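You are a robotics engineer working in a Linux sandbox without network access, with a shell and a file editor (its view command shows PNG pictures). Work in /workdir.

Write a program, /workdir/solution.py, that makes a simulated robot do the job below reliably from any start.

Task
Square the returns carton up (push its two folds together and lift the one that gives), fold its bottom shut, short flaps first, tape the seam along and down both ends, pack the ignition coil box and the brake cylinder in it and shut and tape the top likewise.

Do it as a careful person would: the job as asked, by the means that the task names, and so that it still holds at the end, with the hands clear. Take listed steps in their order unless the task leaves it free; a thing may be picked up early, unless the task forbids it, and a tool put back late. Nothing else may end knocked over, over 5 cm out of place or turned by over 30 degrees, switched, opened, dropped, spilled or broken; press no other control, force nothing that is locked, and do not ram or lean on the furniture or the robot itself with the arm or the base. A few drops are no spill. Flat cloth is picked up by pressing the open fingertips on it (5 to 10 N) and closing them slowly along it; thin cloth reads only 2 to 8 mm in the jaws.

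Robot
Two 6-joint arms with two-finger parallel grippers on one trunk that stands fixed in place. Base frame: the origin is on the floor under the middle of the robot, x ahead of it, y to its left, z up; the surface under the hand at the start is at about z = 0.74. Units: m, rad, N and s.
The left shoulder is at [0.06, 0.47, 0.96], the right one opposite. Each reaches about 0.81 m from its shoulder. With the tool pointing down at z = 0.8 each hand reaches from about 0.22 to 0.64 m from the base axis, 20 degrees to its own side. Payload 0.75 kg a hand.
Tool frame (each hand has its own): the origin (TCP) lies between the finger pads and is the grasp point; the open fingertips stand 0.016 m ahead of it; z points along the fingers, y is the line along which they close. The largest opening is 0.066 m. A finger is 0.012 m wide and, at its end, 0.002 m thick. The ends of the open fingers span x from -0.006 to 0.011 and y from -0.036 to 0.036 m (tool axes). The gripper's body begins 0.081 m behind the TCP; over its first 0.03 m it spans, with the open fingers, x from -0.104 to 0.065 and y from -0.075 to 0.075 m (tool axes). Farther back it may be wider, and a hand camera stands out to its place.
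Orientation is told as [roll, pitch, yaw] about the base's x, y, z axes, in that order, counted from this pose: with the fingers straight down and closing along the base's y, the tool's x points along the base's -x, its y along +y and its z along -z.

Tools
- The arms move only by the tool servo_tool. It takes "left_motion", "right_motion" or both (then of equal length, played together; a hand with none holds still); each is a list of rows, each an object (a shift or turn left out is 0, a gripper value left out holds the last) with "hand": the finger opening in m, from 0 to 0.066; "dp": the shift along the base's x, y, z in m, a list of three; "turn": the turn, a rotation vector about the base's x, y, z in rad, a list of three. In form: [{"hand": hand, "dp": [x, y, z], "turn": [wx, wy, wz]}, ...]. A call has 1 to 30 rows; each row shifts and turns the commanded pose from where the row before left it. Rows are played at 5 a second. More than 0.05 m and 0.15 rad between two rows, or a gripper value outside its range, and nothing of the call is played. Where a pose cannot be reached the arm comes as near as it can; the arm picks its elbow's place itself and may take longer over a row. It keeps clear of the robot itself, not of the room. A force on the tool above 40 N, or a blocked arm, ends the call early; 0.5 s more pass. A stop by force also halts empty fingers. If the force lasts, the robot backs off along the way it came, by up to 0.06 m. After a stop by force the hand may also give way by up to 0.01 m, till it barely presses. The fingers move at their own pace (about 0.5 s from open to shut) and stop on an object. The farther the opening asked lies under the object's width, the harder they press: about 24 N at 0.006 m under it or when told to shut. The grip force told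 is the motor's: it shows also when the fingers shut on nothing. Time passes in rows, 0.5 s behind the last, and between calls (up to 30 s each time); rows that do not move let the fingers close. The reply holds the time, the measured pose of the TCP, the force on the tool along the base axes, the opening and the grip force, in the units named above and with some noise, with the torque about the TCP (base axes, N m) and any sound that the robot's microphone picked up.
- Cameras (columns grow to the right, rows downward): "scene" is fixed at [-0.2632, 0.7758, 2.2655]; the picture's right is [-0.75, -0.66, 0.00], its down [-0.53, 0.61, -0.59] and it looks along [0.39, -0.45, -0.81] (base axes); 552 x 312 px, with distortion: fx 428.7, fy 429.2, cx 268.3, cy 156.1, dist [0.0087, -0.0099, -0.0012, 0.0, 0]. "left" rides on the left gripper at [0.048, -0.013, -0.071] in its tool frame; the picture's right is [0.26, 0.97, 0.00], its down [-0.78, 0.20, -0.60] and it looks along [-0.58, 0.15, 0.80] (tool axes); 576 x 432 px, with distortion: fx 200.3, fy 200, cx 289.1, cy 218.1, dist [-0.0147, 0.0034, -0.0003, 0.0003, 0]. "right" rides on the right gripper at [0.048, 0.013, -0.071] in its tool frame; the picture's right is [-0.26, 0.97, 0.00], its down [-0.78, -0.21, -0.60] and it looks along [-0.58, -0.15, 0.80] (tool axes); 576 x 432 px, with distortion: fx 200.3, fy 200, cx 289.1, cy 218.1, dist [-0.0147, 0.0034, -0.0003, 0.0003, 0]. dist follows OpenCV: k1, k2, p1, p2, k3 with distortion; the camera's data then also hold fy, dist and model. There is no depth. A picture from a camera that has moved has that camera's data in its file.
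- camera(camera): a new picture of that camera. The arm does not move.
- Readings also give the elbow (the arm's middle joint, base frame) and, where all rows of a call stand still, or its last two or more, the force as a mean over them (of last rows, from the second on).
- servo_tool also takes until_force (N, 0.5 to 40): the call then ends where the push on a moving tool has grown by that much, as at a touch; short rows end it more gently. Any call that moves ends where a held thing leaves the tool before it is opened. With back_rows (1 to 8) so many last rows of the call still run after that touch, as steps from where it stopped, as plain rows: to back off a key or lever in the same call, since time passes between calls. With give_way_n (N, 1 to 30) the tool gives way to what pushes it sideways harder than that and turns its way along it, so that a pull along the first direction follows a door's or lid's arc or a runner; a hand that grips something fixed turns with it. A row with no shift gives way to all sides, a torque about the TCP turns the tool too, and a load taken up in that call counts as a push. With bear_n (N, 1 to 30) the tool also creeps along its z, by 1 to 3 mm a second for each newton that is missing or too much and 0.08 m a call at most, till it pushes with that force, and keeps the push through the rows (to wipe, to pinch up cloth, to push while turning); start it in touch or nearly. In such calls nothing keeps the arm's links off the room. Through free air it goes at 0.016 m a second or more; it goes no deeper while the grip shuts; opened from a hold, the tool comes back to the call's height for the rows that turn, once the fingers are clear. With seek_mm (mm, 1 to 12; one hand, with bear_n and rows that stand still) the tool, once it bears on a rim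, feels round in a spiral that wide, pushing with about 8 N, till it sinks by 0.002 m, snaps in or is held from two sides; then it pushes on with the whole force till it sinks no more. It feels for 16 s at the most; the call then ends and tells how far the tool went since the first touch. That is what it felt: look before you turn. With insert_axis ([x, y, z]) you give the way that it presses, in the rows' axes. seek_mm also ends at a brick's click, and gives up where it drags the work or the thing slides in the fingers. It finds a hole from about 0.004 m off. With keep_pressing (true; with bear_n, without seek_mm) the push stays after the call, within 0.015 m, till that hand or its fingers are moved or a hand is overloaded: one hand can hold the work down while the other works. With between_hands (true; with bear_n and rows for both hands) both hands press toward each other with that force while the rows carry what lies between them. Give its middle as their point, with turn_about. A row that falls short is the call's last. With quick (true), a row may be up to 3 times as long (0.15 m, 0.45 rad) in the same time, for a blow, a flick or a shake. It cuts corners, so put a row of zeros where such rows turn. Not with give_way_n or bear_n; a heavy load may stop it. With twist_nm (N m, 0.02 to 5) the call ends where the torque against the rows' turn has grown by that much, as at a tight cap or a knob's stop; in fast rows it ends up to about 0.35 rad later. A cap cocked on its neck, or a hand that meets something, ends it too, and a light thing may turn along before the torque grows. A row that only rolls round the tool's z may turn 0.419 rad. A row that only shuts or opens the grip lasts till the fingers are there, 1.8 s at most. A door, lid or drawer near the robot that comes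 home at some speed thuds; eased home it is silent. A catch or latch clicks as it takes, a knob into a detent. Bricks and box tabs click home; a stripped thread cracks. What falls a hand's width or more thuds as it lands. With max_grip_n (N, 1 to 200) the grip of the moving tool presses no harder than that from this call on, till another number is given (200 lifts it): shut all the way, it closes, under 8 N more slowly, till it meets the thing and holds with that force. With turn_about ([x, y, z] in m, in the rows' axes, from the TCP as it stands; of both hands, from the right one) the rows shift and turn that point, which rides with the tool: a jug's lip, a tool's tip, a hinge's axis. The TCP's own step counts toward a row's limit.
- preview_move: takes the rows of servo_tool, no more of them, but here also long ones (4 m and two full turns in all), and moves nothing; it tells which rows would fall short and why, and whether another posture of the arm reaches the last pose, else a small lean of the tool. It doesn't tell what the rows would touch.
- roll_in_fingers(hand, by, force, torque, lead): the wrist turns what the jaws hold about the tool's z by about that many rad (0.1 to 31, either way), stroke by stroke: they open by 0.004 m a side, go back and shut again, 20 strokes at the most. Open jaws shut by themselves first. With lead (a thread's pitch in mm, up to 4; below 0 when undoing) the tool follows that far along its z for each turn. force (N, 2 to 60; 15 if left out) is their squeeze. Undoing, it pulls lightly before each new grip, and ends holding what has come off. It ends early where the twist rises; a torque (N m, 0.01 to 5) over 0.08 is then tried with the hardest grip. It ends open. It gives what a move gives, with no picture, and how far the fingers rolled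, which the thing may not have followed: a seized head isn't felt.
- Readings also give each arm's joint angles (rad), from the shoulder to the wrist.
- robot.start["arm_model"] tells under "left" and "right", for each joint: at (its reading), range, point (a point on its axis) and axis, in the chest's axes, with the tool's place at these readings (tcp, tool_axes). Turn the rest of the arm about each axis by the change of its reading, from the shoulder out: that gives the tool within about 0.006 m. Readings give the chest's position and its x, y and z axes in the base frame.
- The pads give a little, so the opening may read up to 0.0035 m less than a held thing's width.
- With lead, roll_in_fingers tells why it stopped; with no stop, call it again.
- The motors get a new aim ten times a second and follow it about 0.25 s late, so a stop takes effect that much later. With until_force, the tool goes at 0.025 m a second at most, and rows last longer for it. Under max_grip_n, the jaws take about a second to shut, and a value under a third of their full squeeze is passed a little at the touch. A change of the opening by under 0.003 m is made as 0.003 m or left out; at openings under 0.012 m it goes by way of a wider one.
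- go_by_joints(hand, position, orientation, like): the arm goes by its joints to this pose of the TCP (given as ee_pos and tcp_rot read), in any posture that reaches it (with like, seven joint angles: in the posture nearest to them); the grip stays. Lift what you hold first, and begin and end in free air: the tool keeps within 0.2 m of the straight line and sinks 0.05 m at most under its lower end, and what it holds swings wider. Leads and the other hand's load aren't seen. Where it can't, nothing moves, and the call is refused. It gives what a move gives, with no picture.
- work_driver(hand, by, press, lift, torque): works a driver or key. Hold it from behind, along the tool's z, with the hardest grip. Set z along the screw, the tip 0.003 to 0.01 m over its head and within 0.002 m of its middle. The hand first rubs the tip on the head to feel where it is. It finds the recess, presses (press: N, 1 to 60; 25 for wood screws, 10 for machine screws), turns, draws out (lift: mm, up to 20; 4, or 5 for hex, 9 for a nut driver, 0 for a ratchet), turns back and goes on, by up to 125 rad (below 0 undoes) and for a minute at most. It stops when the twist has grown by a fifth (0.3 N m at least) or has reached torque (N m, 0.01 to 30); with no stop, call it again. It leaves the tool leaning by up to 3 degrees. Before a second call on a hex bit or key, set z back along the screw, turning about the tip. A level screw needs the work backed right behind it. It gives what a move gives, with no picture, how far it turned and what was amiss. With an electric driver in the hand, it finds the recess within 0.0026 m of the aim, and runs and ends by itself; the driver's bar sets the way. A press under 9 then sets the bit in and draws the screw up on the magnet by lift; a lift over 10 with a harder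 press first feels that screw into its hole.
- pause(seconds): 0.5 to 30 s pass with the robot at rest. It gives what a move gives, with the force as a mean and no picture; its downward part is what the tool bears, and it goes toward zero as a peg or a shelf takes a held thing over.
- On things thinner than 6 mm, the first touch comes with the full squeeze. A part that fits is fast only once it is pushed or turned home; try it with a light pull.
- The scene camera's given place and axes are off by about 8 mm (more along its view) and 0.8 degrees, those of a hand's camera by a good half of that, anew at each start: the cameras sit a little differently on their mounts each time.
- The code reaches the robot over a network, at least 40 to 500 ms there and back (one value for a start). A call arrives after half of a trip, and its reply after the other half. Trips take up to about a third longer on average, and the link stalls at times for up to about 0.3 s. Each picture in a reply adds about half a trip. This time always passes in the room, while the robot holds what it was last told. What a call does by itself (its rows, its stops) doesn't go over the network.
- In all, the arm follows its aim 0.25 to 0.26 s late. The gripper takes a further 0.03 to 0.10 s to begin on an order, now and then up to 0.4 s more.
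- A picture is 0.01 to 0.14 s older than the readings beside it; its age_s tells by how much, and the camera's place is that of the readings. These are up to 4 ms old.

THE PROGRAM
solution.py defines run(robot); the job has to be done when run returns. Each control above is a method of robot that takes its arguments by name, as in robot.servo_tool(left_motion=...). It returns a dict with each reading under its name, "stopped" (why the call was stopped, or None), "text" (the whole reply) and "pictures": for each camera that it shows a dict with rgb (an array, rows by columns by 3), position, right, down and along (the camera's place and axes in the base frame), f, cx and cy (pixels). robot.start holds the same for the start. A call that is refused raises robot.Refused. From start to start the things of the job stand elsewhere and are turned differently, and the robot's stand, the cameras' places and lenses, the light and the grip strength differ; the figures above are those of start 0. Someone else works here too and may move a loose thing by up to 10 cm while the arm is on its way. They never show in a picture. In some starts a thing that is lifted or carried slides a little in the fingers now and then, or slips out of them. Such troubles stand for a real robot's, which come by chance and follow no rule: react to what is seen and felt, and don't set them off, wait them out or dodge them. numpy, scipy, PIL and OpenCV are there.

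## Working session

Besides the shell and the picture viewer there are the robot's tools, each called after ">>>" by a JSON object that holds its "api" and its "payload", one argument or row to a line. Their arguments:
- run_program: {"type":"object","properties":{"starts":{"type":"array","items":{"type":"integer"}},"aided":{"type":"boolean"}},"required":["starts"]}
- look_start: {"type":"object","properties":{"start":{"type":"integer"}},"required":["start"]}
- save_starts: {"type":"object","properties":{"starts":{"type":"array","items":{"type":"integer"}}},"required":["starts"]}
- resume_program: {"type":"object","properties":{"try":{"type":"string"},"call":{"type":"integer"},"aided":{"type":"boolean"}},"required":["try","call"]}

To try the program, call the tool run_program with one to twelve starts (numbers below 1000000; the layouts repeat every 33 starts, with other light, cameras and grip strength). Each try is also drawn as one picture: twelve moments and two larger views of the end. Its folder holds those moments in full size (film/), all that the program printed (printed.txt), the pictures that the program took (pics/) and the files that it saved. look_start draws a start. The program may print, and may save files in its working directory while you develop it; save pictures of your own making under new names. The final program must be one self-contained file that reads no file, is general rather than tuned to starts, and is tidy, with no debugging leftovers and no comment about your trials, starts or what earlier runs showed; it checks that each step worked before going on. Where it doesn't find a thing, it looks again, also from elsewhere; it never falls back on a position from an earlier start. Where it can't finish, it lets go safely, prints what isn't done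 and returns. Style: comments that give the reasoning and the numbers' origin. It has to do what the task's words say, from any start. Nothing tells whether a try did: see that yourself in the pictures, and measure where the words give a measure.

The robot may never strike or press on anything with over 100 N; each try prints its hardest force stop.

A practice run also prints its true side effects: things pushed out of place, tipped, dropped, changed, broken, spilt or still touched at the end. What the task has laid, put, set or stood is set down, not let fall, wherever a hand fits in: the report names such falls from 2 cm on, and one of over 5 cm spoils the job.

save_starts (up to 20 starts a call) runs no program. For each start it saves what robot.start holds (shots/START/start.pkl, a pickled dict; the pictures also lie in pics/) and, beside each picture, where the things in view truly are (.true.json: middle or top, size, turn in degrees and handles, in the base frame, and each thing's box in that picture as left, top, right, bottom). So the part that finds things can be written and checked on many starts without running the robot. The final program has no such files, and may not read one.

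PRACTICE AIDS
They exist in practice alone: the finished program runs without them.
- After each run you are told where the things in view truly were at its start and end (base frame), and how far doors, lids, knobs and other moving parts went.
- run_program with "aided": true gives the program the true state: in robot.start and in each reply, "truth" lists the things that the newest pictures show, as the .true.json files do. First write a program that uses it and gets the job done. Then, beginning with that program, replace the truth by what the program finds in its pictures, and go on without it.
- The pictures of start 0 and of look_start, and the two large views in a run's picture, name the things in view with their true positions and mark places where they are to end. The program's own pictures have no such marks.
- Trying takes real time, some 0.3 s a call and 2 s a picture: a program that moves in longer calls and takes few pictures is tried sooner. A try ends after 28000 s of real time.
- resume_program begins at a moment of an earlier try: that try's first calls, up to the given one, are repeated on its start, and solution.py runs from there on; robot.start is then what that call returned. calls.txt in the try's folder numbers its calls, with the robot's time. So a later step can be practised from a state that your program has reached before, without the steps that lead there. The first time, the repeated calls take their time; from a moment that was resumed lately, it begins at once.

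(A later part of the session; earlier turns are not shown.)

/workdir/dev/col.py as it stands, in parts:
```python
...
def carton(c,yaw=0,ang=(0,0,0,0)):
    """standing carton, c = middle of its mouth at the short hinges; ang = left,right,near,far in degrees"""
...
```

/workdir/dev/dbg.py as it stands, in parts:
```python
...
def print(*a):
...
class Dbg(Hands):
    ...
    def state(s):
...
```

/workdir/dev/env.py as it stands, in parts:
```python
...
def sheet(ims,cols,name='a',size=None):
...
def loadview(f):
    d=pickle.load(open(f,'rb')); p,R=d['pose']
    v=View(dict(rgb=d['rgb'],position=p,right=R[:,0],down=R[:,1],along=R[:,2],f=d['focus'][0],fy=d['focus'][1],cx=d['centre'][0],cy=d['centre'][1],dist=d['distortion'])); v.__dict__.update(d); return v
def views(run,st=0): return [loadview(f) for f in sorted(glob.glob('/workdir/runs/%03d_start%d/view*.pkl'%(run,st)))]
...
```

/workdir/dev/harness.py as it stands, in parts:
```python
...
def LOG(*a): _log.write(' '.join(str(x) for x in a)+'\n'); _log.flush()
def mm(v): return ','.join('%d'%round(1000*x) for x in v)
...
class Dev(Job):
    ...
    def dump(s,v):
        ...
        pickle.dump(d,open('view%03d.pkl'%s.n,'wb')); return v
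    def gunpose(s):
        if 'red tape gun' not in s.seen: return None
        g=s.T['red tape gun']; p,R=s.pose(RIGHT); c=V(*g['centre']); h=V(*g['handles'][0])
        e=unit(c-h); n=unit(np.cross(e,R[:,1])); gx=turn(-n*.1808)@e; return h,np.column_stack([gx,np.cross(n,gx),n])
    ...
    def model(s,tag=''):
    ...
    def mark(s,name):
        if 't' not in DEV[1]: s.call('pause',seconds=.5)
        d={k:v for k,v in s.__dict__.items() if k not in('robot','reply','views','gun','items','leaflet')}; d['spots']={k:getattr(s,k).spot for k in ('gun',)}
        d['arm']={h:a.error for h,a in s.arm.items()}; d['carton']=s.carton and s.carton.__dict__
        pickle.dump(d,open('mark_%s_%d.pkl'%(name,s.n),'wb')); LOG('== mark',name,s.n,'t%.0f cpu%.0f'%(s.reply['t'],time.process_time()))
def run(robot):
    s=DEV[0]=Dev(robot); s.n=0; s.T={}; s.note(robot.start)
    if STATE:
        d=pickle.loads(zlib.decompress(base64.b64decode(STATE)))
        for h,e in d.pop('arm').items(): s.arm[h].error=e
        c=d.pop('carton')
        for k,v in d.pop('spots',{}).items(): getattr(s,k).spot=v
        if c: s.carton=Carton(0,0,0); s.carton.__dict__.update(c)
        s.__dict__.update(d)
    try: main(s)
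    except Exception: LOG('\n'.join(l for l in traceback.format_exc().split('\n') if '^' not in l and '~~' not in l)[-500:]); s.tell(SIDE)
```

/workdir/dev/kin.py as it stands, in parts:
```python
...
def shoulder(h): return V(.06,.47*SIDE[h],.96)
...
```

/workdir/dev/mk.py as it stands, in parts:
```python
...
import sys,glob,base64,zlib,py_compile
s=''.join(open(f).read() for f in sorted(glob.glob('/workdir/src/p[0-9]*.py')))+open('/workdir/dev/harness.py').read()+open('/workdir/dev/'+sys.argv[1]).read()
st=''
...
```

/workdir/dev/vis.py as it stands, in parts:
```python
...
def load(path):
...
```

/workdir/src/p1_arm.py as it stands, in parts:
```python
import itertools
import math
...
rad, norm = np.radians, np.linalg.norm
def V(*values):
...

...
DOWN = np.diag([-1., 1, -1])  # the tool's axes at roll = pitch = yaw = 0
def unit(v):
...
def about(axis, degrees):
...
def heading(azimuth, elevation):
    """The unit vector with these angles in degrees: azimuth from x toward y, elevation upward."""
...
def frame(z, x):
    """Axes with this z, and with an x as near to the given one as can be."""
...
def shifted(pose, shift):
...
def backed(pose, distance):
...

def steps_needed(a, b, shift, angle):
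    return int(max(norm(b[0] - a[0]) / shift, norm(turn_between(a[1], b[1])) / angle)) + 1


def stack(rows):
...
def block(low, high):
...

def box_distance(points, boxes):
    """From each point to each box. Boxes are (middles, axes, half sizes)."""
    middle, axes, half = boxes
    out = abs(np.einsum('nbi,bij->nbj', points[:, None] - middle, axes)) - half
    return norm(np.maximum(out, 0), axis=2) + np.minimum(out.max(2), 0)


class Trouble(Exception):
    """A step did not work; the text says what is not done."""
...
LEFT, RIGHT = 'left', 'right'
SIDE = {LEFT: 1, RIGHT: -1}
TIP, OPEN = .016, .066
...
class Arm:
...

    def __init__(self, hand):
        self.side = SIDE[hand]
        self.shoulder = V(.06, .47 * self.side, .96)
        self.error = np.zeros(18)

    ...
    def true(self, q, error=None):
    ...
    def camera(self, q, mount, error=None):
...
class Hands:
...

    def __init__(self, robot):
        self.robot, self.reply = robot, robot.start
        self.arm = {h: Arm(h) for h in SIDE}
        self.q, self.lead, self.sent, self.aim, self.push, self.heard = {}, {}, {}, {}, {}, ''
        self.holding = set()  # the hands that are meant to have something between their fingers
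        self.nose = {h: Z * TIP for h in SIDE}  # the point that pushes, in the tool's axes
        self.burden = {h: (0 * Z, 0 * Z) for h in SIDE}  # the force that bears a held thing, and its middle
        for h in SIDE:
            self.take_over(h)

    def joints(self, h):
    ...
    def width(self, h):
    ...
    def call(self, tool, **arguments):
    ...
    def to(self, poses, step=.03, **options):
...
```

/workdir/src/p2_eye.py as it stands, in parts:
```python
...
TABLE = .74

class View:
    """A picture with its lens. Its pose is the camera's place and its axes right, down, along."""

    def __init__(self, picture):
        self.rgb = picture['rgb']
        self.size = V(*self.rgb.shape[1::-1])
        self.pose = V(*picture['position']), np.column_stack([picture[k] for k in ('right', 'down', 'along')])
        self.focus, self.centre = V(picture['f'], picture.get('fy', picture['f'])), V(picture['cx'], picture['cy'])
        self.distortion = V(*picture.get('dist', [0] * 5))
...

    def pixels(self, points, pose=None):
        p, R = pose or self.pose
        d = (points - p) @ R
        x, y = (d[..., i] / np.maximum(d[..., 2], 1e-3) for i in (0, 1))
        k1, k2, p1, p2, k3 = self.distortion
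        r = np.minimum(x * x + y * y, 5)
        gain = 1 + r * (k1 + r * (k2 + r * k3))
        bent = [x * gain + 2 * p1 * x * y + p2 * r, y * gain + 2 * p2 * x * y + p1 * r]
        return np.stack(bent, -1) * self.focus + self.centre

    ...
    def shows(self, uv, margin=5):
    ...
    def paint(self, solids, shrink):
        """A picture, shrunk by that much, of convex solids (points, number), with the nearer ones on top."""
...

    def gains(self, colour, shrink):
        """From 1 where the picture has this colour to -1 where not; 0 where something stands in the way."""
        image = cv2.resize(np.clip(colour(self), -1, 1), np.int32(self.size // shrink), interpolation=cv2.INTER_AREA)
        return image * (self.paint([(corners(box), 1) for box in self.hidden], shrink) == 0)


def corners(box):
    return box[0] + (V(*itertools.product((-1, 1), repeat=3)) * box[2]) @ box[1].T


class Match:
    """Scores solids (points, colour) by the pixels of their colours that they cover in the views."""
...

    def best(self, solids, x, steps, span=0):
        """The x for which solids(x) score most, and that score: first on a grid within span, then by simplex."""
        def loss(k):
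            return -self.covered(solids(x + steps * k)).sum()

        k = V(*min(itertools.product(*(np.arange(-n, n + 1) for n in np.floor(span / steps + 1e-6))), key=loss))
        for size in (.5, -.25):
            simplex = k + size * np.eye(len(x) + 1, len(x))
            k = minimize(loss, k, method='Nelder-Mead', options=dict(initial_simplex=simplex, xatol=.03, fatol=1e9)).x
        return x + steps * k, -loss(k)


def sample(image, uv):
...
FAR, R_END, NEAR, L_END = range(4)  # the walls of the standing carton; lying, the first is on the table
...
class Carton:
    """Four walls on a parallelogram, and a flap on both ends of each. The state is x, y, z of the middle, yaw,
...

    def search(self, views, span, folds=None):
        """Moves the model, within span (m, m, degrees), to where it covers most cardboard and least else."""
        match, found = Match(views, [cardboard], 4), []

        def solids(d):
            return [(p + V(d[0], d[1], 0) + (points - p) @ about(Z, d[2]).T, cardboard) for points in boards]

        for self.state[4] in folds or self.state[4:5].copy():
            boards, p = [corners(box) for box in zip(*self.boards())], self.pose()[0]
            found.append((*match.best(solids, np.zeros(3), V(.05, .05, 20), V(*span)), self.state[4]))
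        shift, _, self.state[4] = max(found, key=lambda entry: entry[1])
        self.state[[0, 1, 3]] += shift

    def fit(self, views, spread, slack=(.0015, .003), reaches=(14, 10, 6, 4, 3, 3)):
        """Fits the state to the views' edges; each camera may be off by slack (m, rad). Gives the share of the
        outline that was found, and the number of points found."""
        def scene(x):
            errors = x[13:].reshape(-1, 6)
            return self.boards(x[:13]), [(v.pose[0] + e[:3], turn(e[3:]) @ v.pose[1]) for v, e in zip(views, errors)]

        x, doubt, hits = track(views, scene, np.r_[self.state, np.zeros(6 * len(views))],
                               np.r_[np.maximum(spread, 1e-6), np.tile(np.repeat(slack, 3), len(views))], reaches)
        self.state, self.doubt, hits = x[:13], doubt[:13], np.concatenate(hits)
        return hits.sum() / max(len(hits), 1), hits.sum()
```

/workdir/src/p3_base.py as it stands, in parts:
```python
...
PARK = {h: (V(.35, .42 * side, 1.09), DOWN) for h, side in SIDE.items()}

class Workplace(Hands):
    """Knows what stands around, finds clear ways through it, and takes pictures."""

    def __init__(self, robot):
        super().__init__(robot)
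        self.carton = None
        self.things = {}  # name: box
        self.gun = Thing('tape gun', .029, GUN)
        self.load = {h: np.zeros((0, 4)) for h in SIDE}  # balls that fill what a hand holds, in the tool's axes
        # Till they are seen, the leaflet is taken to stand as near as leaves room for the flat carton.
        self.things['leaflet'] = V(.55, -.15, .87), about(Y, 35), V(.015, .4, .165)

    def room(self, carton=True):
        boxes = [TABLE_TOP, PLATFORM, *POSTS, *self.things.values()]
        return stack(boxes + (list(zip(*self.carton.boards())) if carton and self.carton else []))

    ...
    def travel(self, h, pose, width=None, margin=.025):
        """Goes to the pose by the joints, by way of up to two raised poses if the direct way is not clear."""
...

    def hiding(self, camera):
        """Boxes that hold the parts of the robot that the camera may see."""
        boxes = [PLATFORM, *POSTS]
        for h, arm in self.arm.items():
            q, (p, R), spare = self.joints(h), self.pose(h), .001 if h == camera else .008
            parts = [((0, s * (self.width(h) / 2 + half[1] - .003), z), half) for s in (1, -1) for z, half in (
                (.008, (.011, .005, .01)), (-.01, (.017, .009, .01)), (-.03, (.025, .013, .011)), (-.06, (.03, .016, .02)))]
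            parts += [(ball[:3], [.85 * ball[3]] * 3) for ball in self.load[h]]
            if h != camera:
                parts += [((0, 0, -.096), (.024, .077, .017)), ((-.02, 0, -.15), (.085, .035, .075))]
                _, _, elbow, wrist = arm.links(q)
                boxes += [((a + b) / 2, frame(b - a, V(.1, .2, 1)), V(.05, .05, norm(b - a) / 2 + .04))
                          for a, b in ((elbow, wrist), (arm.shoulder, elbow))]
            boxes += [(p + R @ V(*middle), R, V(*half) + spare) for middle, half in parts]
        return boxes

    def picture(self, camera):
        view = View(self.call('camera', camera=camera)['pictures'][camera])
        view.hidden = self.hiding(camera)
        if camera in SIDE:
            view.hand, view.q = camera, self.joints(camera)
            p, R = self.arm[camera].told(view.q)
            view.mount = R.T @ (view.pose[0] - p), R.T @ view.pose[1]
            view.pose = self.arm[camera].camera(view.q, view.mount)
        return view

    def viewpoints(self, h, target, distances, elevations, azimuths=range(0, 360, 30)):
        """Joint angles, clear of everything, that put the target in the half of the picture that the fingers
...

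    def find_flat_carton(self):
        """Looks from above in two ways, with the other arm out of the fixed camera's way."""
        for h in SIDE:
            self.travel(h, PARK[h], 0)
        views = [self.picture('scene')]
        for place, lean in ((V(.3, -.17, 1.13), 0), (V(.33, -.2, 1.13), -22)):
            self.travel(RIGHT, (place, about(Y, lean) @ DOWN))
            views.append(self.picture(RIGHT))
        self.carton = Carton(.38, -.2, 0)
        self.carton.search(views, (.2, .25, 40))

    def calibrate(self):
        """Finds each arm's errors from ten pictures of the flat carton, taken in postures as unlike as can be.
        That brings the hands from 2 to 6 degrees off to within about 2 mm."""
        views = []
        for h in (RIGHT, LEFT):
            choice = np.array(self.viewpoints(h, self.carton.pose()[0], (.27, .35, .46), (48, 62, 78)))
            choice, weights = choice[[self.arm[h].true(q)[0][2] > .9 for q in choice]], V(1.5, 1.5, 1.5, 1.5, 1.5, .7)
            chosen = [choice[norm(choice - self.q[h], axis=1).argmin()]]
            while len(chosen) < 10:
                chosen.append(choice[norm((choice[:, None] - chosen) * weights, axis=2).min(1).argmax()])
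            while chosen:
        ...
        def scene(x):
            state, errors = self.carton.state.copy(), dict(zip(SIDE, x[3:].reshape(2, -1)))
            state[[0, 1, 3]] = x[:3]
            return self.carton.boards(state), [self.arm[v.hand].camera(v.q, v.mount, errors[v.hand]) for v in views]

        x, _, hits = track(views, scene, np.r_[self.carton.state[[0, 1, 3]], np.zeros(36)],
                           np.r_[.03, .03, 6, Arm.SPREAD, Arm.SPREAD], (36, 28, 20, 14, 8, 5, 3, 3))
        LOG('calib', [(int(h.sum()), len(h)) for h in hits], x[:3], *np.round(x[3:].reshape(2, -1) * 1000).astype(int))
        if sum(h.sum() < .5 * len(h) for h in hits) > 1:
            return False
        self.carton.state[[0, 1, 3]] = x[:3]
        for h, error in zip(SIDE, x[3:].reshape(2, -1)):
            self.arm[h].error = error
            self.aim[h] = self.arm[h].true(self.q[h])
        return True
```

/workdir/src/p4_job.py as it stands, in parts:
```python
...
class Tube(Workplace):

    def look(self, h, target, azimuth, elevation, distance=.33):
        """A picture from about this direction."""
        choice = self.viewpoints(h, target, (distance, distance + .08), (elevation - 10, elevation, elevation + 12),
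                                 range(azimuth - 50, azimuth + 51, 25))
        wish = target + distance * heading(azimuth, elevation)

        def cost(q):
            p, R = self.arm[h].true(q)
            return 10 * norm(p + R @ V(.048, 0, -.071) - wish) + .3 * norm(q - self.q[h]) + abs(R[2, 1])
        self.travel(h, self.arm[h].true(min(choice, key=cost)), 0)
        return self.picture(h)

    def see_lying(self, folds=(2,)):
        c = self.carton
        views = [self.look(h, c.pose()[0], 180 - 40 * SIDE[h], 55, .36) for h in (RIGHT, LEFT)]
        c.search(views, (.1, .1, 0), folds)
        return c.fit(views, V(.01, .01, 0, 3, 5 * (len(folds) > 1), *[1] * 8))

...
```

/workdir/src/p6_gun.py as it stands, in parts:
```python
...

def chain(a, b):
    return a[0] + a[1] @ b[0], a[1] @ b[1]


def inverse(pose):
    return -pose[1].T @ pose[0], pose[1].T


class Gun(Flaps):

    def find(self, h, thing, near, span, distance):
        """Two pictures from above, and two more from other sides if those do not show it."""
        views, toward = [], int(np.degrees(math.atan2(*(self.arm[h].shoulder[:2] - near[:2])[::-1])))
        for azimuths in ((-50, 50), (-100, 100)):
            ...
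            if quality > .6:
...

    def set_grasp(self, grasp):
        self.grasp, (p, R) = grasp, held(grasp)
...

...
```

View /workdir/view/a.png

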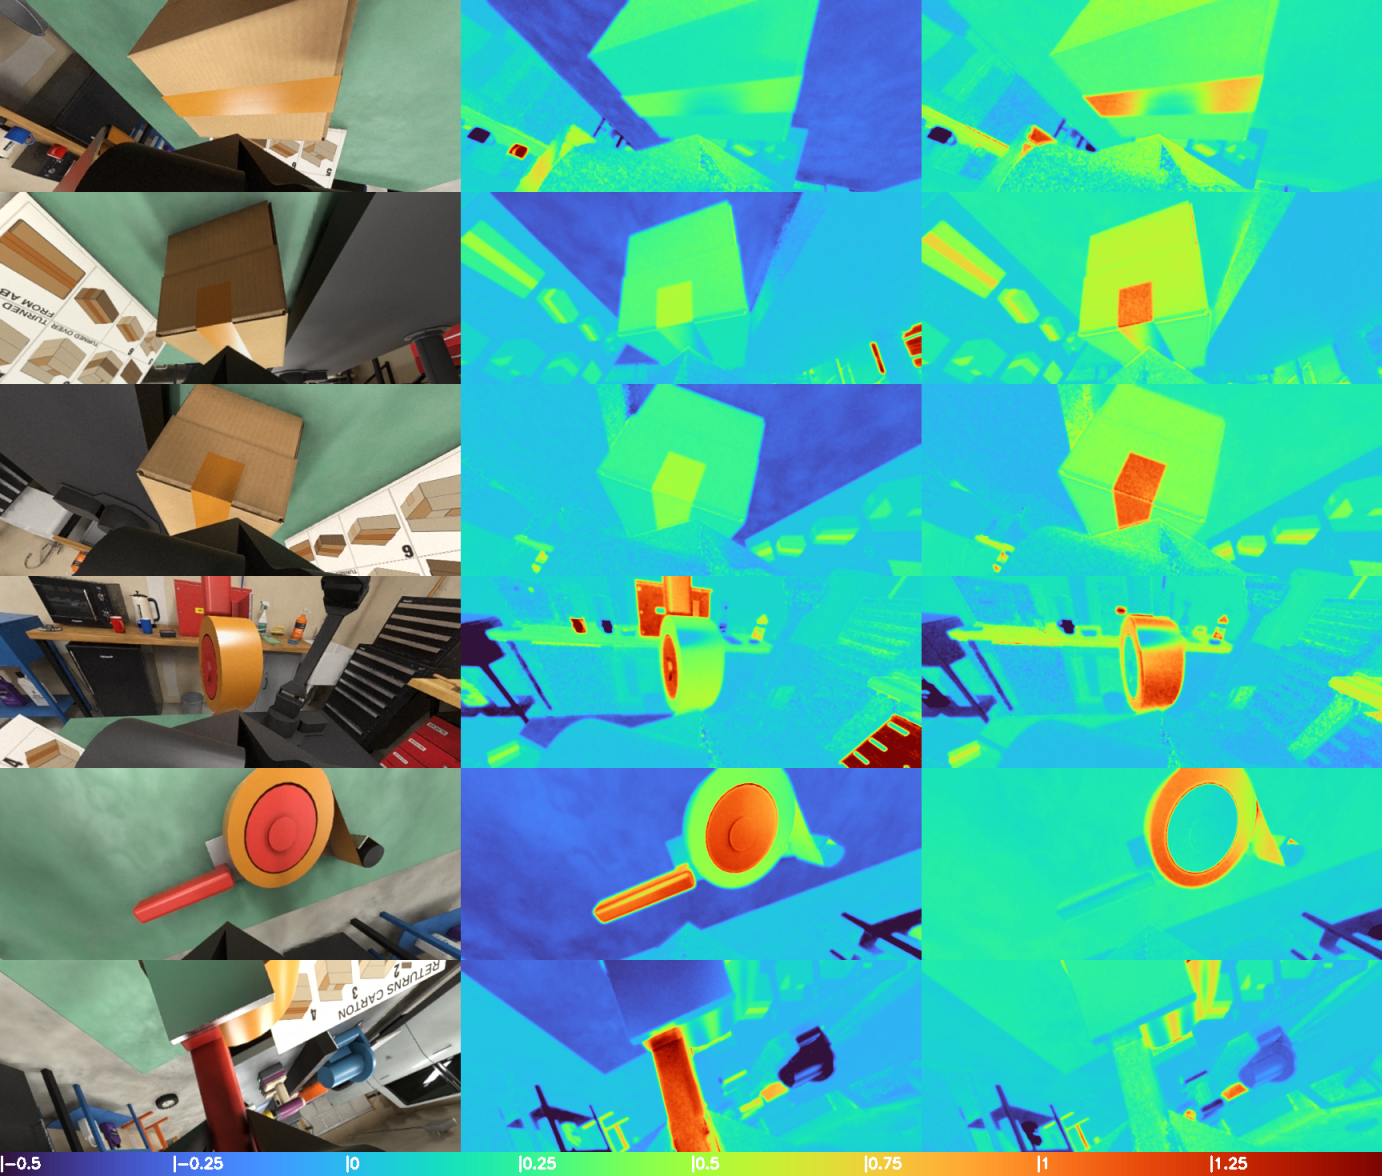

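```bash
cd /workdir; mkdir -p old/src1; cp src/*.py old/src1/; cd src; mv p2b_things.py p3_things.py; mv p6_gun.py p7_gun.py; mv p5_flaps.py p6_flaps.py; mv p4_job.py p5_tube.py; mv p3_base.py p4_place.py
python3 - <<'EOF'
import re
def sub(f,a,b,n=1):
    s=open(f).read(); assert s.count(a)>=1,(f,a); open(f,'w').write(s.replace(a,b,n))
f='p1_arm.py'
sub(f,'''def steps_needed(''','''def chain(a, b):
    return a[0] + a[1] @ b[0], a[1] @ b[1]


def inverse(pose):
    return -pose[1].T @ pose[0], pose[1].T


def steps_needed(''')
sub(f,'''def box_distance(''','''def corners(box):
    return box[0] + (V(*itertools.product((-1, 1), repeat=3)) * box[2]) @ box[1].T


def box_distance(''')
f='p2_eye.py'
s=open(f).read()
a=s.index('class View:'); b=s.index('    def pixels(')
s=s[:a]+'''def colour_cast(hues):
    """How far the table's hue, the commonest one near green, lies from that in neutral light."""
    neutral = found = V(-.3, .18)
    for radius in (.2, .15, .12, .12):
        near = hues[norm(hues - found, axis=1) < radius]
        found = np.median(near, 0) if len(near) else found
    return found - neutral


class View:
    """A picture with its lens. Its pose is the camera's place and its axes right, down, along."""

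    def __init__(self, picture, cast=None):
        self.rgb = picture['rgb']
        self.size = V(*self.rgb.shape[1::-1])
        self.pose = V(*picture['position']), np.column_stack([picture[k] for k in ('right', 'down', 'along')])
        self.focus, self.centre = V(picture['f'], picture.get('fy', picture['f'])), V(picture['cx'], picture['cy'])
        self.distortion = V(*picture.get('dist', [0] * 5))
        self.hidden = []  # boxes that stand in the way
        # Ratios of the colours do not change with the brightness. Without the camera's cast, log(red / green) and
        # log(green / blue) are -0.3 and 0.18 on the table, 0.2 and 0.36 on cardboard and 0.5 and 1.1 on tape.
        r, g, b = np.log(cv2.GaussianBlur(self.rgb.astype(np.float32), (0, 0), .8) + 4).transpose(2, 0, 1)
        hues, self.light = np.stack([r - g, g - b], -1), (r + g + b) / 3
        self.cast = colour_cast(hues[self.light > 3.5]) if cast is None else cast
        self.red, self.yellow = np.float32(hues - self.cast).transpose(2, 0, 1)
        self.card = np.clip((self.red + .3) / .5, 0, 1) * np.clip((self.red + self.yellow + .05) / .5, 0, 1)

'''+s[b:]
a=s.index('    def gains('); b=s.index('    def best(')
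s=s[:a]+'''    def gains(self, colour, shrink, others=()):
        """From 1 where the picture has this colour to -1 where not; 0 where something may stand in the way."""
        image = cv2.resize(np.clip(colour(self), -1, 1), np.int32(self.size // shrink), interpolation=cv2.INTER_AREA)
        return image * (self.paint([(corners(box), 1) for box in [*self.hidden, *others]], shrink) == 0)


class Match:
    """Scores solids (points, colour) by the pixels of their colours that they cover in the views. The colour
    'around' is that of a margin of 4 pixels round them all."""

    def __init__(self, views, colours, shrink, around=None, others=()):
        self.views, self.shrink, self.numbers = views, shrink, {c: i + 2 for i, c in enumerate(colours)}
        self.gains = [[view.gains(colour, shrink, others) for colour in colours] for view in views]
        self.margins = [around and view.gains(around, shrink, others) for view in views]

    def covered(self, solids):
        solids, out = [(points, self.numbers.get(colour, 1)) for points, colour in solids], []
        for view, gains, margin in zip(self.views, self.gains, self.margins):
            picture = view.paint(solids, self.shrink)
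            out += [gain[picture == i + 2] for i, gain in enumerate(gains)]
            if margin is not None:
                out.append(margin[(picture == 0) & (cv2.dilate(picture, None, iterations=4 // self.shrink) > 0)])
        return np.concatenate(out)

'''+s[b:]
a=s.index('    def search(self'); b=s.index('    def fit(self')
s=s[:a]+'''    def but(self, fold=None, short=None, long=None):
        """A copy with another angle at the folds or at the upper short or long flaps."""
        other = copy.deepcopy(self)
        for places, angle in (([4], fold), ([9 + R_END, 9 + L_END], short), ([9 + FAR, 9 + NEAR], long)):
            if angle is not None:
                other.state[places] = angle
        return other

    def search(self, match, span):
        """Moves the model, within span (m, m, degrees), to where it covers most cardboard and least else."""
        boards, p = [corners(box) for box in zip(*self.boards())], self.pose()[0]

        def solids(d):
            return [(p + V(d[0], d[1], 0) + (points - p) @ about(Z, d[2]).T, cardboard) for points in boards]

        shift, score = match.best(solids, np.zeros(3), V(.05, .05, 20), V(*span))
        self.state[[0, 1, 3]] += shift
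        return score

'''+s[b:]
open(f,'w').write(s)
sub('p1_arm.py','import itertools','import copy\nimport itertools')
EOF
cat > p3_things.py <<'EOF'


# ---------------------------------------------------------------------------------------------- the other things

def green(view):
    return np.minimum((-.16 - view.red) / .08, (view.yellow + .05) / .1)


def bare(view):
    """What is not table counts against a thing's margin, but table does not count for it."""
    return np.clip(green(view), -1, 1) / 2 - .5


def red(view):
    return np.minimum((view.red - .4) / .15, (.55 - view.yellow) / .15)


def orange(view):
    return np.minimum(view.red / .2, (view.yellow - .55) / .2)


def blue(view):
    return (-.15 - view.yellow) / .15


def grey(view):
    return np.minimum(-np.maximum(green(view), blue(view)), (.4 - view.red - view.yellow) / .1)


def rounded(low, high, radius):
    """Points round a box with rounded edges."""
    ball = [unit(V(*d)) for d in itertools.product((-1, 0, 1), repeat=3) if any(d)]
    return (corners(block(V(*low) + radius, V(*high) - radius))[:, None] + radius * np.array(ball)).reshape(-1, 3)


def cylinder(start, end, radius):
    R = frame(V(*end) - start, V(.1, .2, .3))
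    return np.array([V(*p) + radius * R @ heading(a, 0) for p in (start, end) for a in range(0, 360, 15)])


def placed(pose, solids):
    return [(pose[0] + points @ pose[1].T, colour) for points, colour in solids]


def on_table(x, y, yaw, height=0.):
    return V(x, y, TABLE + height), about(Z, yaw)


class Thing:
    """Lies on the table at its spot (x, y, yaw), perhaps upside down. Its solids are told in its own frame, which
    is that high above the table."""

    def __init__(self, name, height, solids):
        self.name, self.height, self.solids, self.spot, self.roll = name, height, solids, None, 0
        self.colours = list(dict.fromkeys(colour for _, colour in solids if colour))
        points = np.vstack([points for points, _ in solids])
        self.bounds = block(points.min(0), points.max(0))

    def pose(self, spot=None):
        return chain(on_table(*(self.spot if spot is None else spot), self.height), (0 * Z, about(X, self.roll)))

    def box(self, spot=None):
        return *chain(self.pose(spot), self.bounds[:2]), self.bounds[2]

    def locate(self, views, near, span, others=(), around=bare, rolls=(0,)):
        """Finds it within span of that spot. Gives how well its colours show there, from -1 to 1."""
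        def solids(spot):
            return placed(self.pose(spot), self.solids)

        coarse, fine = (Match(views, self.colours, shrink, around, others) for shrink in (4, 1))
        found = [(*coarse.best(solids, V(*near), V(.025, .025, 30), V(*span)), self.roll) for self.roll in rolls]
        spot, _, self.roll = max(found, key=lambda entry: entry[1])
        self.spot, _ = fine.best(solids, spot, V(.008, .008, 6))
        gains = fine.covered(solids(self.spot))
        return gains.sum() / (abs(gains).sum() + 200)


# The shapes are measured in pictures. The tape gun's frame: x along the handle to the front, y toward the roll, z
# along the roll's axis, away from the side plate on which the gun lies.
ROLLER = V(.234, -.033, 0)
GUN = [(rounded((-.06, -.011, -.018), (.06, .011, .018), .007), red),
       (cylinder((.131, .027, -.024), (.131, .027, .026), .053), orange),
       (cylinder((.131, .027, .026), (.131, .027, .027), .036), red),
       (cylinder(ROLLER - .026 * Z, ROLLER + .026 * Z, .012), None),
       (corners(block((.054, -.014, -.029), (.1, .04, -.026))), None),
       (V(*[(*corner, z) for corner in ((.1, -.014), (.1, .04), (.14, .04), (.24, -.02), (.24, -.04))
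            for z in (-.029, -.026)]), None)]
COIL_BOX = [(corners(block((-.055, -.025, 0), (.055, .025, .055))), blue),
            (corners(block((-.04, -.013, .055), (.04, .013, .056))), None)]  # its white label
BRAKE_CYLINDER = [(np.vstack([cylinder((-x, 0, .019), (x, 0, .019), r) for x, r in ((.029, .0165), (.038, .011))]), grey),
                  (cylinder((-.046, 0, .019), (.046, 0, .019), .005), grey),
                  (corners(block((-.02, -.019, 0), (.02, .019, .005))), grey),
                  (cylinder((0, 0, .035), (0, 0, .046), .005), None)]  # barrel, pins, foot and brass nipple


class TableMap:
    """In cells of 5 mm: 1 where bare table was seen, -1 where only other things were, 0 where nothing was."""

    ORIGIN, CELL = V(.1, -.7, TABLE), .005

    def __init__(self, views):
        self.points = self.ORIGIN + self.CELL * np.mgrid[:180, :260, :1].reshape(3, 180, 260).transpose(1, 2, 0)
        votes = np.array([sample(view.gains(green, 1), uv) * view.shows(uv)
                          for view in views for uv in [view.pixels(self.points)]])
        self.cells = np.where((votes > .5).sum(0) >= 2, 1, -1 * ((votes < -.5).sum(0) >= 2))

    def at(self, points):
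        i, j = np.moveaxis(np.round((points[..., :2] - self.ORIGIN[:2]) / self.CELL).astype(int), -1, 0)
        return self.cells[np.clip(i, 0, 179), np.clip(j, 0, 259)]

    def mark(self, boxes, value):
        self.cells[box_distance(self.points.reshape(-1, 3), boxes).min(1).reshape(180, 260) < .015] = value

    def near_edge(self):
        return self.points[((self.cells[:, 20:190] > 0).mean(1) > .25).argmax(), 0, 0]

    def leaflet(self):
        """Its foot is a line 0.42 m long with table before it and beside it. It leans back by 35 degrees."""
        around = np.mgrid[-.025:.05:.01, -.245:.25:.01, :1].reshape(3, -1).T
        signs = np.where((around[:, 0] > 0) & (abs(around[:, 1]) < .21), -1, 1)
        spot = V(.62, -.15, 0)
        for span, step in ((V(.2, .25, 30), V(.01, .025, 5)), (V(.012, .025, 5), V(.003, .005, 1))):
            xs, ys, yaws = (np.arange(*ends) for ends in zip(spot - span, spot + span + 1e-6, step))
            places = V(*itertools.product(xs, ys, [0]))
            scores = [self.at(places[:, None] + around @ about(Z, yaw).T) @ signs - 200 * places[:, 0] for yaw in yaws]
            i, j = np.unravel_index(np.argmax(scores), np.shape(scores))
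            spot = V(*places[j, :2], yaws[i])
        LOG('  leaflet foot', spot, np.max(scores) + 200 * spot[0])
        return spot


def leaflet_box(foot, half_width=.21):
    return *chain(on_table(*foot), (V(.097, 0, .131), about(Y, 35))), V(.004, half_width, .162)
EOF
python3 - <<'EOF'
s=open('p4_place.py').read()
a=s.index('    def __init__'); b=s.index('    def room(')
s=s[:a]+'''    def __init__(self, robot):
        super().__init__(robot)
        self.carton, self.table, self.casts, self.alarm = None, None, {}, np.zeros(2)
        self.gun = Thing('tape gun', .029, GUN)
        self.coil, self.brake = Thing('ignition coil box', 0, COIL_BOX), Thing('brake cylinder', 0, BRAKE_CYLINDER)
        self.load = {h: np.zeros((0, 4)) for h in SIDE}  # balls that fill what a hand holds, in the tool's axes
        # Boxes by name. Till it is seen, the leaflet is taken to stand as near as leaves room for the flat carton.
        self.things = {'leaflet': leaflet_box((.45, -.15, 0), .4)}

'''+s[b:]
a=s.index('    def hiding(')
s=s[:a]+'''    def let_go(self, h):
        self.holding.discard(h)
        self.load[h], self.nose[h], self.burden[h] = np.zeros((0, 4)), Z * TIP, (0 * Z, 0 * Z)

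    def retreat(self):
        """After a mishap: takes the pushes off and draws the hands back and up, as far as they can go."""
        for h in SIDE:
            if self.width(h) < .01:
                self.let_go(h)
            with contextlib.suppress(Trouble):
                self.to({h: self.pose(h)}, .01, push={h: 0 * Z})
        for h in SIDE:
            for back, up in ((0, .12), (0, .06)) if h in self.holding else ((.03, .1), (.07, .04), (.04, 0)):
                with contextlib.suppress(Trouble):
                    self.to({h: shifted(backed(self.aim[h], back), Z * up)}, .015, free=True)
                    break
        for h in [h for h in SIDE if h not in self.holding]:
            with contextlib.suppress(Trouble):
                self.travel(h, PARK[h], 0)

'''+s[a:]
s=s.replace('''        view = View(self.call('camera', camera=camera)['pictures'][camera])
        view.hidden = self.hiding(camera)
''','''        view = View(self.call('camera', camera=camera)['pictures'][camera], self.casts.get(camera))
        view.hidden, self.casts[camera] = self.hiding(camera), view.cast
''')
a=s.index('    def find_flat_carton(')
s=s[:a]+'''    def look(self, h, target, azimuth, elevation, distance):
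        """A picture from about this direction."""
        choice = self.viewpoints(h, target, (distance, distance + .08), (elevation - 10, elevation, elevation + 12),
                                 azimuth + V(-50, -25, 0, 25, 50))
        choice = choice or self.viewpoints(h, target, (distance, distance + .15), (35, 50, 65))
        wish = target + distance * heading(azimuth, elevation)

        def cost(q):
            p, R = self.arm[h].true(q)
            return 10 * norm(p + R @ V(.048, 0, -.071) - wish) + .3 * norm(q - self.q[h]) + abs(R[2, 1])

        for q in sorted(choice, key=cost)[:4]:
            with contextlib.suppress(Trouble):
                self.travel(h, self.arm[h].true(q), 0)
                return self.picture(h)
        raise Trouble(f'the {h} hand cannot look at {np.round(target, 2)}')

    def find(self, h, thing, near, span, distance, **options):
        """Two pictures from above, and more from other sides while those do not show the thing."""
        self.things.pop(thing.name, None)
        views, toward = [], np.degrees(math.atan2(*(self.arm[h].shoulder[:2] - near[:2])[::-1]))
        for azimuths in ((-45, 45), (-100, 100)):
            views += [self.look(h, on_table(*near)[0], toward + azimuth, 62, distance) for azimuth in azimuths]
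            quality = thing.locate(views, near, span, list(self.things.values()), **options)
            LOG('  find', thing.name, thing.spot, round(quality, 2))
            if quality > .5:
                self.things[thing.name] = thing.box()
                return True
        thing.spot = None
        return False

    def see_thing(self, h, thing, areas, **options):
        """Measures it from near by: where it was last seen, else wherever it shows in one of the areas."""
        for area in [None, *areas]:
            if area:
                self.find(h, thing, *area, .42, **options)
            if thing.spot is not None and self.find(h, thing, thing.spot, (.1, .1, 30), .26, **options):
                return
        raise Trouble(f'the {thing.name} is not found')

    def find_flat_carton(self, lean):
        """Looks from above in three ways, with the arms out of the fixed camera's way."""
        for h in SIDE:
            self.travel(h, PARK[h], 0)
        views = [self.picture('scene'), self.picture(LEFT)]
        for place, pitch in ((V(.3, -.17, 1.13), 0), (V(.33, -.2, 1.13), -22)):
            self.travel(RIGHT, (place, about(X, lean) @ about(Y, pitch) @ DOWN))
            views.append(self.picture(RIGHT))
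        self.carton = Carton(.38, -.2, 0)
        self.carton.search(Match(views, [cardboard], 4), (.2, .25, 40))

'''+s[s.index('    def calibrate('):]
s=s.replace('''That brings the hands from 2 to 6 degrees off to within about 2 mm."""''','''That brings the hands from 2 to 6 degrees off to within about 2 mm. Gives the pictures."""''')
s=s.replace('''        if sum(h.sum() < .5 * len(h) for h in hits) > 1:
            return False
''','''        if sum(h.sum() < .5 * len(h) for h in hits) > 1:
            raise Trouble('the flat carton is not found')
''')
s=s.replace('''            self.aim[h] = self.arm[h].true(self.q[h])
        return True
''','''            self.aim[h] = self.arm[h].true(self.q[h])
        for view in views:
            view.pose = self.arm[view.hand].camera(view.q, view.mount)
        return views

    def survey(self, views):
        """Maps the table, and finds the leaflet and where things lie that the hands must keep clear of."""
        left = [self.look(LEFT, V(x, y, TABLE), azimuth, 58, .42)
                for x, y, azimuth in ((.42, .25, 110), (.55, .25, 200), (.62, .2, 160))]
        right = [self.look(RIGHT, V(.55, y, TABLE), azimuth, 58, .42) for y, azimuth in ((-.35, 215), (-.6, 170))]
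        self.table = TableMap(views + left + right)
        self.table.mark(self.carton.boards(), 0)
        self.things['leaflet'] = leaflet_box(self.table.leaflet())
        for h, thing, area, views in ((RIGHT, self.gun, GUN_AREA, right), (LEFT, self.coil, PARTS_AREA, left),
                                      (LEFT, self.brake, PARTS_AREA, left)):
            quality = thing.locate(views, *area, list(self.things.values()))
            LOG('  survey', thing.name, thing.spot, round(quality, 2))
            if quality < .5 and not self.find(h, thing, *area, .42):
                raise Trouble(f'the {thing.name} is not found')
            self.things[thing.name] = thing.box()
            self.table.mark(stack([thing.box()]), 1)
        for h in SIDE:
            self.travel(h, PARK[h])
''')
s=s.replace('''

class Workplace''','''
# Middles and spans (x, y, yaw) of the table beside the carton, within the arms' reach.
PARTS_AREA, GUN_AREA = (V(.52, .25, 0), (.28, .23, 90)), (V(.48, -.66, 0), (.23, .2, 60))


class Workplace''')
open('p4_place.py','w').write(s)
s=open('p1_arm.py').read().replace('import copy','import contextlib\nimport copy'); open('p1_arm.py','w').write(s)
s=open('p7_gun.py').read(); a=s.index('def chain'); b=s.index('class Gun'); s=s[:a]+s[b:]
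a=s.index('    def find('); b=s.index('    def set_grasp'); s=s[:a]+s[b:]; open('p7_gun.py','w').write(s)
s=open('p5_tube.py').read(); a=s.index('    def look('); b=s.index('    def see_lying'); s=s[:a]+s[b:]; open('p5_tube.py','w').write(s)
EOF
cd ../dev; python3 - <<'EOF'
s=open('harness.py').read()
s=s.replace("if k not in('robot','reply','views','gun','items','leaflet')}; d['spots']={k:getattr(s,k).spot for k in ('gun',)}","if k not in('robot','reply','views','gun','coil','brake','table')}; d['spots']={k:getattr(s,k).spot for k in ('gun','coil','brake')}; d['cells']=s.table and np.int8(s.table.cells)")
s=s.replace("        s.__dict__.update(d)\n","        cells=d.pop('cells',None)\n        if cells is not None: s.table=TableMap([View(start_picture(robot))]); s.table.cells=cells\n        s.__dict__.update(d)\n")
s=s.replace("def run(robot):","def start_picture(robot): return dict(rgb=np.zeros((8,8,3),np.uint8),position=Z,right=X,down=Y,along=Z,f=1,cx=0,cy=0)\ndef run(robot):")
s=s.replace("    def gunpose(s):","    keep=False\n    def picture(s,c):\n        v=super().picture(c)\n        return s.dump(v) if s.keep else v\n    def gunpose(s):")
open('harness.py','w').write(s)
s=open('env.py').read().replace("dist=d['distortion']));","dist=d['distortion']),d.get('cast'));"); open('env.py','w').write(s)
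EOF
cat > m1.py <<'EOF'
def errs(s):
    T=s.T
    for t,n in ((s.coil,'ignition coil box'),(s.brake,'brake cylinder')):
        if t.spot is not None: LOG('ERR',n,mm(t.spot[:2]-T[n]['centre'][:2]),round((t.spot[2]-T[n]['yaw']+90)%180-90))
    if s.gun.spot is not None and 'red tape gun' in T: LOG('ERR gun',mm(s.gun.spot[:2]-T['red tape gun']['handles'][0][:2]),round(s.gun.spot[2]-T['red tape gun']['yaw']))
    if 'carton leaflet' in T:
        b=s.things['leaflet']; LOG('ERR leaflet',mm(b[0][:2]-T['carton leaflet']['centre'][:2]),round(np.degrees(math.atan2(b[1][1,0],b[1][0,0]))-T['carton leaflet']['yaw']-90),'edge',s.table and round(s.table.near_edge(),3))
    t=T['left wall']; a=math.atan2(*(-V(*t['axis']))[1::-1]); c=V(*t['centre'][:2])-.12*V(-math.sin(a),math.cos(a)); LOG('ERR carton',mm(s.carton.state[:2]-c),round(s.carton.state[3]-np.degrees(a),1))
def main(s):
    s.keep=True
    s.find_flat_carton(0); s.model('found'); views=s.calibrate(); s.mark('cal')
    s.survey(views); errs(s); s.keep=False; s.mark('survey')
EOF
cat > c.py <<'EOF'
from env import *
vs=[v for v in views(77) if v.hand==LEFT]; ims=[]
for T,n in ((Thing('c',0,COIL_BOX),'ignition coil box'),(Thing('b',0,BRAKE_CYLINDER),'brake cylinder')):
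    t0=time.time(); q=T.locate(vs[1::2],*PARTS_AREA); t=vs[3].T[n]; print(T.spot,t['centre'],t['yaw'],q,time.time()-t0)
    for v in vs:
        im=v.rgb[:,:,::-1].copy(); P=v.paint([(p,1 if c else 2) for p,c in placed(T.pose(),T.solids)],1); im[cv2.Canny(P*80,10,20)>0]=(0,0,255)
        uv=v.pixels(T.box()[0]); r=70
        if v.shows(uv,r): x,y=np.int32(uv); ims.append(cv2.resize(im[y-r:y+r,x-r:x+r],(280,280)))
sheet(ims,6)
EOF
python3 c.py; cat fake.py
```

```text
[ 0.4616  0.3755 14.2437] [0.461, 0.373, 0.767] -166.0 0.65259427 1.319528579711914
[ 0.4623  0.4936 64.1258] [0.409, 0.245, 0.763] 80.0 0.75829047 2.355333089828491
"""Kinematic stand-in for the robot: checks code paths and reach offline."""
from env import *
class Fake:
    def __init__(s,n=0):
        s.start=start(n); s.q={h:np.delete(s.start[h+'_joint angles'],2) for h in SIDE}; s.arm={h:Arm(h) for h in SIDE}
        s.cmd={h:s.arm[h].told(s.q[h]-s.arm[h].give(s.q[h])[0]) for h in SIDE}; s.w={h:.066 for h in SIDE}; s.t=0; s.calls=0
    def reply(s):
        r={'stopped':None,'text':'','t':s.t}; s.calls+=1
        for h in SIDE: r[h+'_joint angles']=np.insert(s.q[h],2,0); r[h+'_width']=s.w[h]; r[h+'_contact_force']=r[h+'_torque']=[0,0,0]
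        return r
    def servo_tool(s,**kw):
        for h in SIDE:
            for row in kw.get(h+'_motion',[]):
                s.cmd[h]=s.cmd[h][0]+row['dp'],turn(row['turn'])@s.cmd[h][1]; s.w[h]=row.get('hand',s.w[h]); s.t+=.2
            q=s.arm[h].joints(s.cmd[h])
            if q is not None: s.q[h]=q+s.arm[h].give(q)[0]
        return s.reply()
    def camera(s,camera):
        r=s.reply(); r['pictures']={camera:s.start['pictures'][camera]}; return r
LOG=print
```

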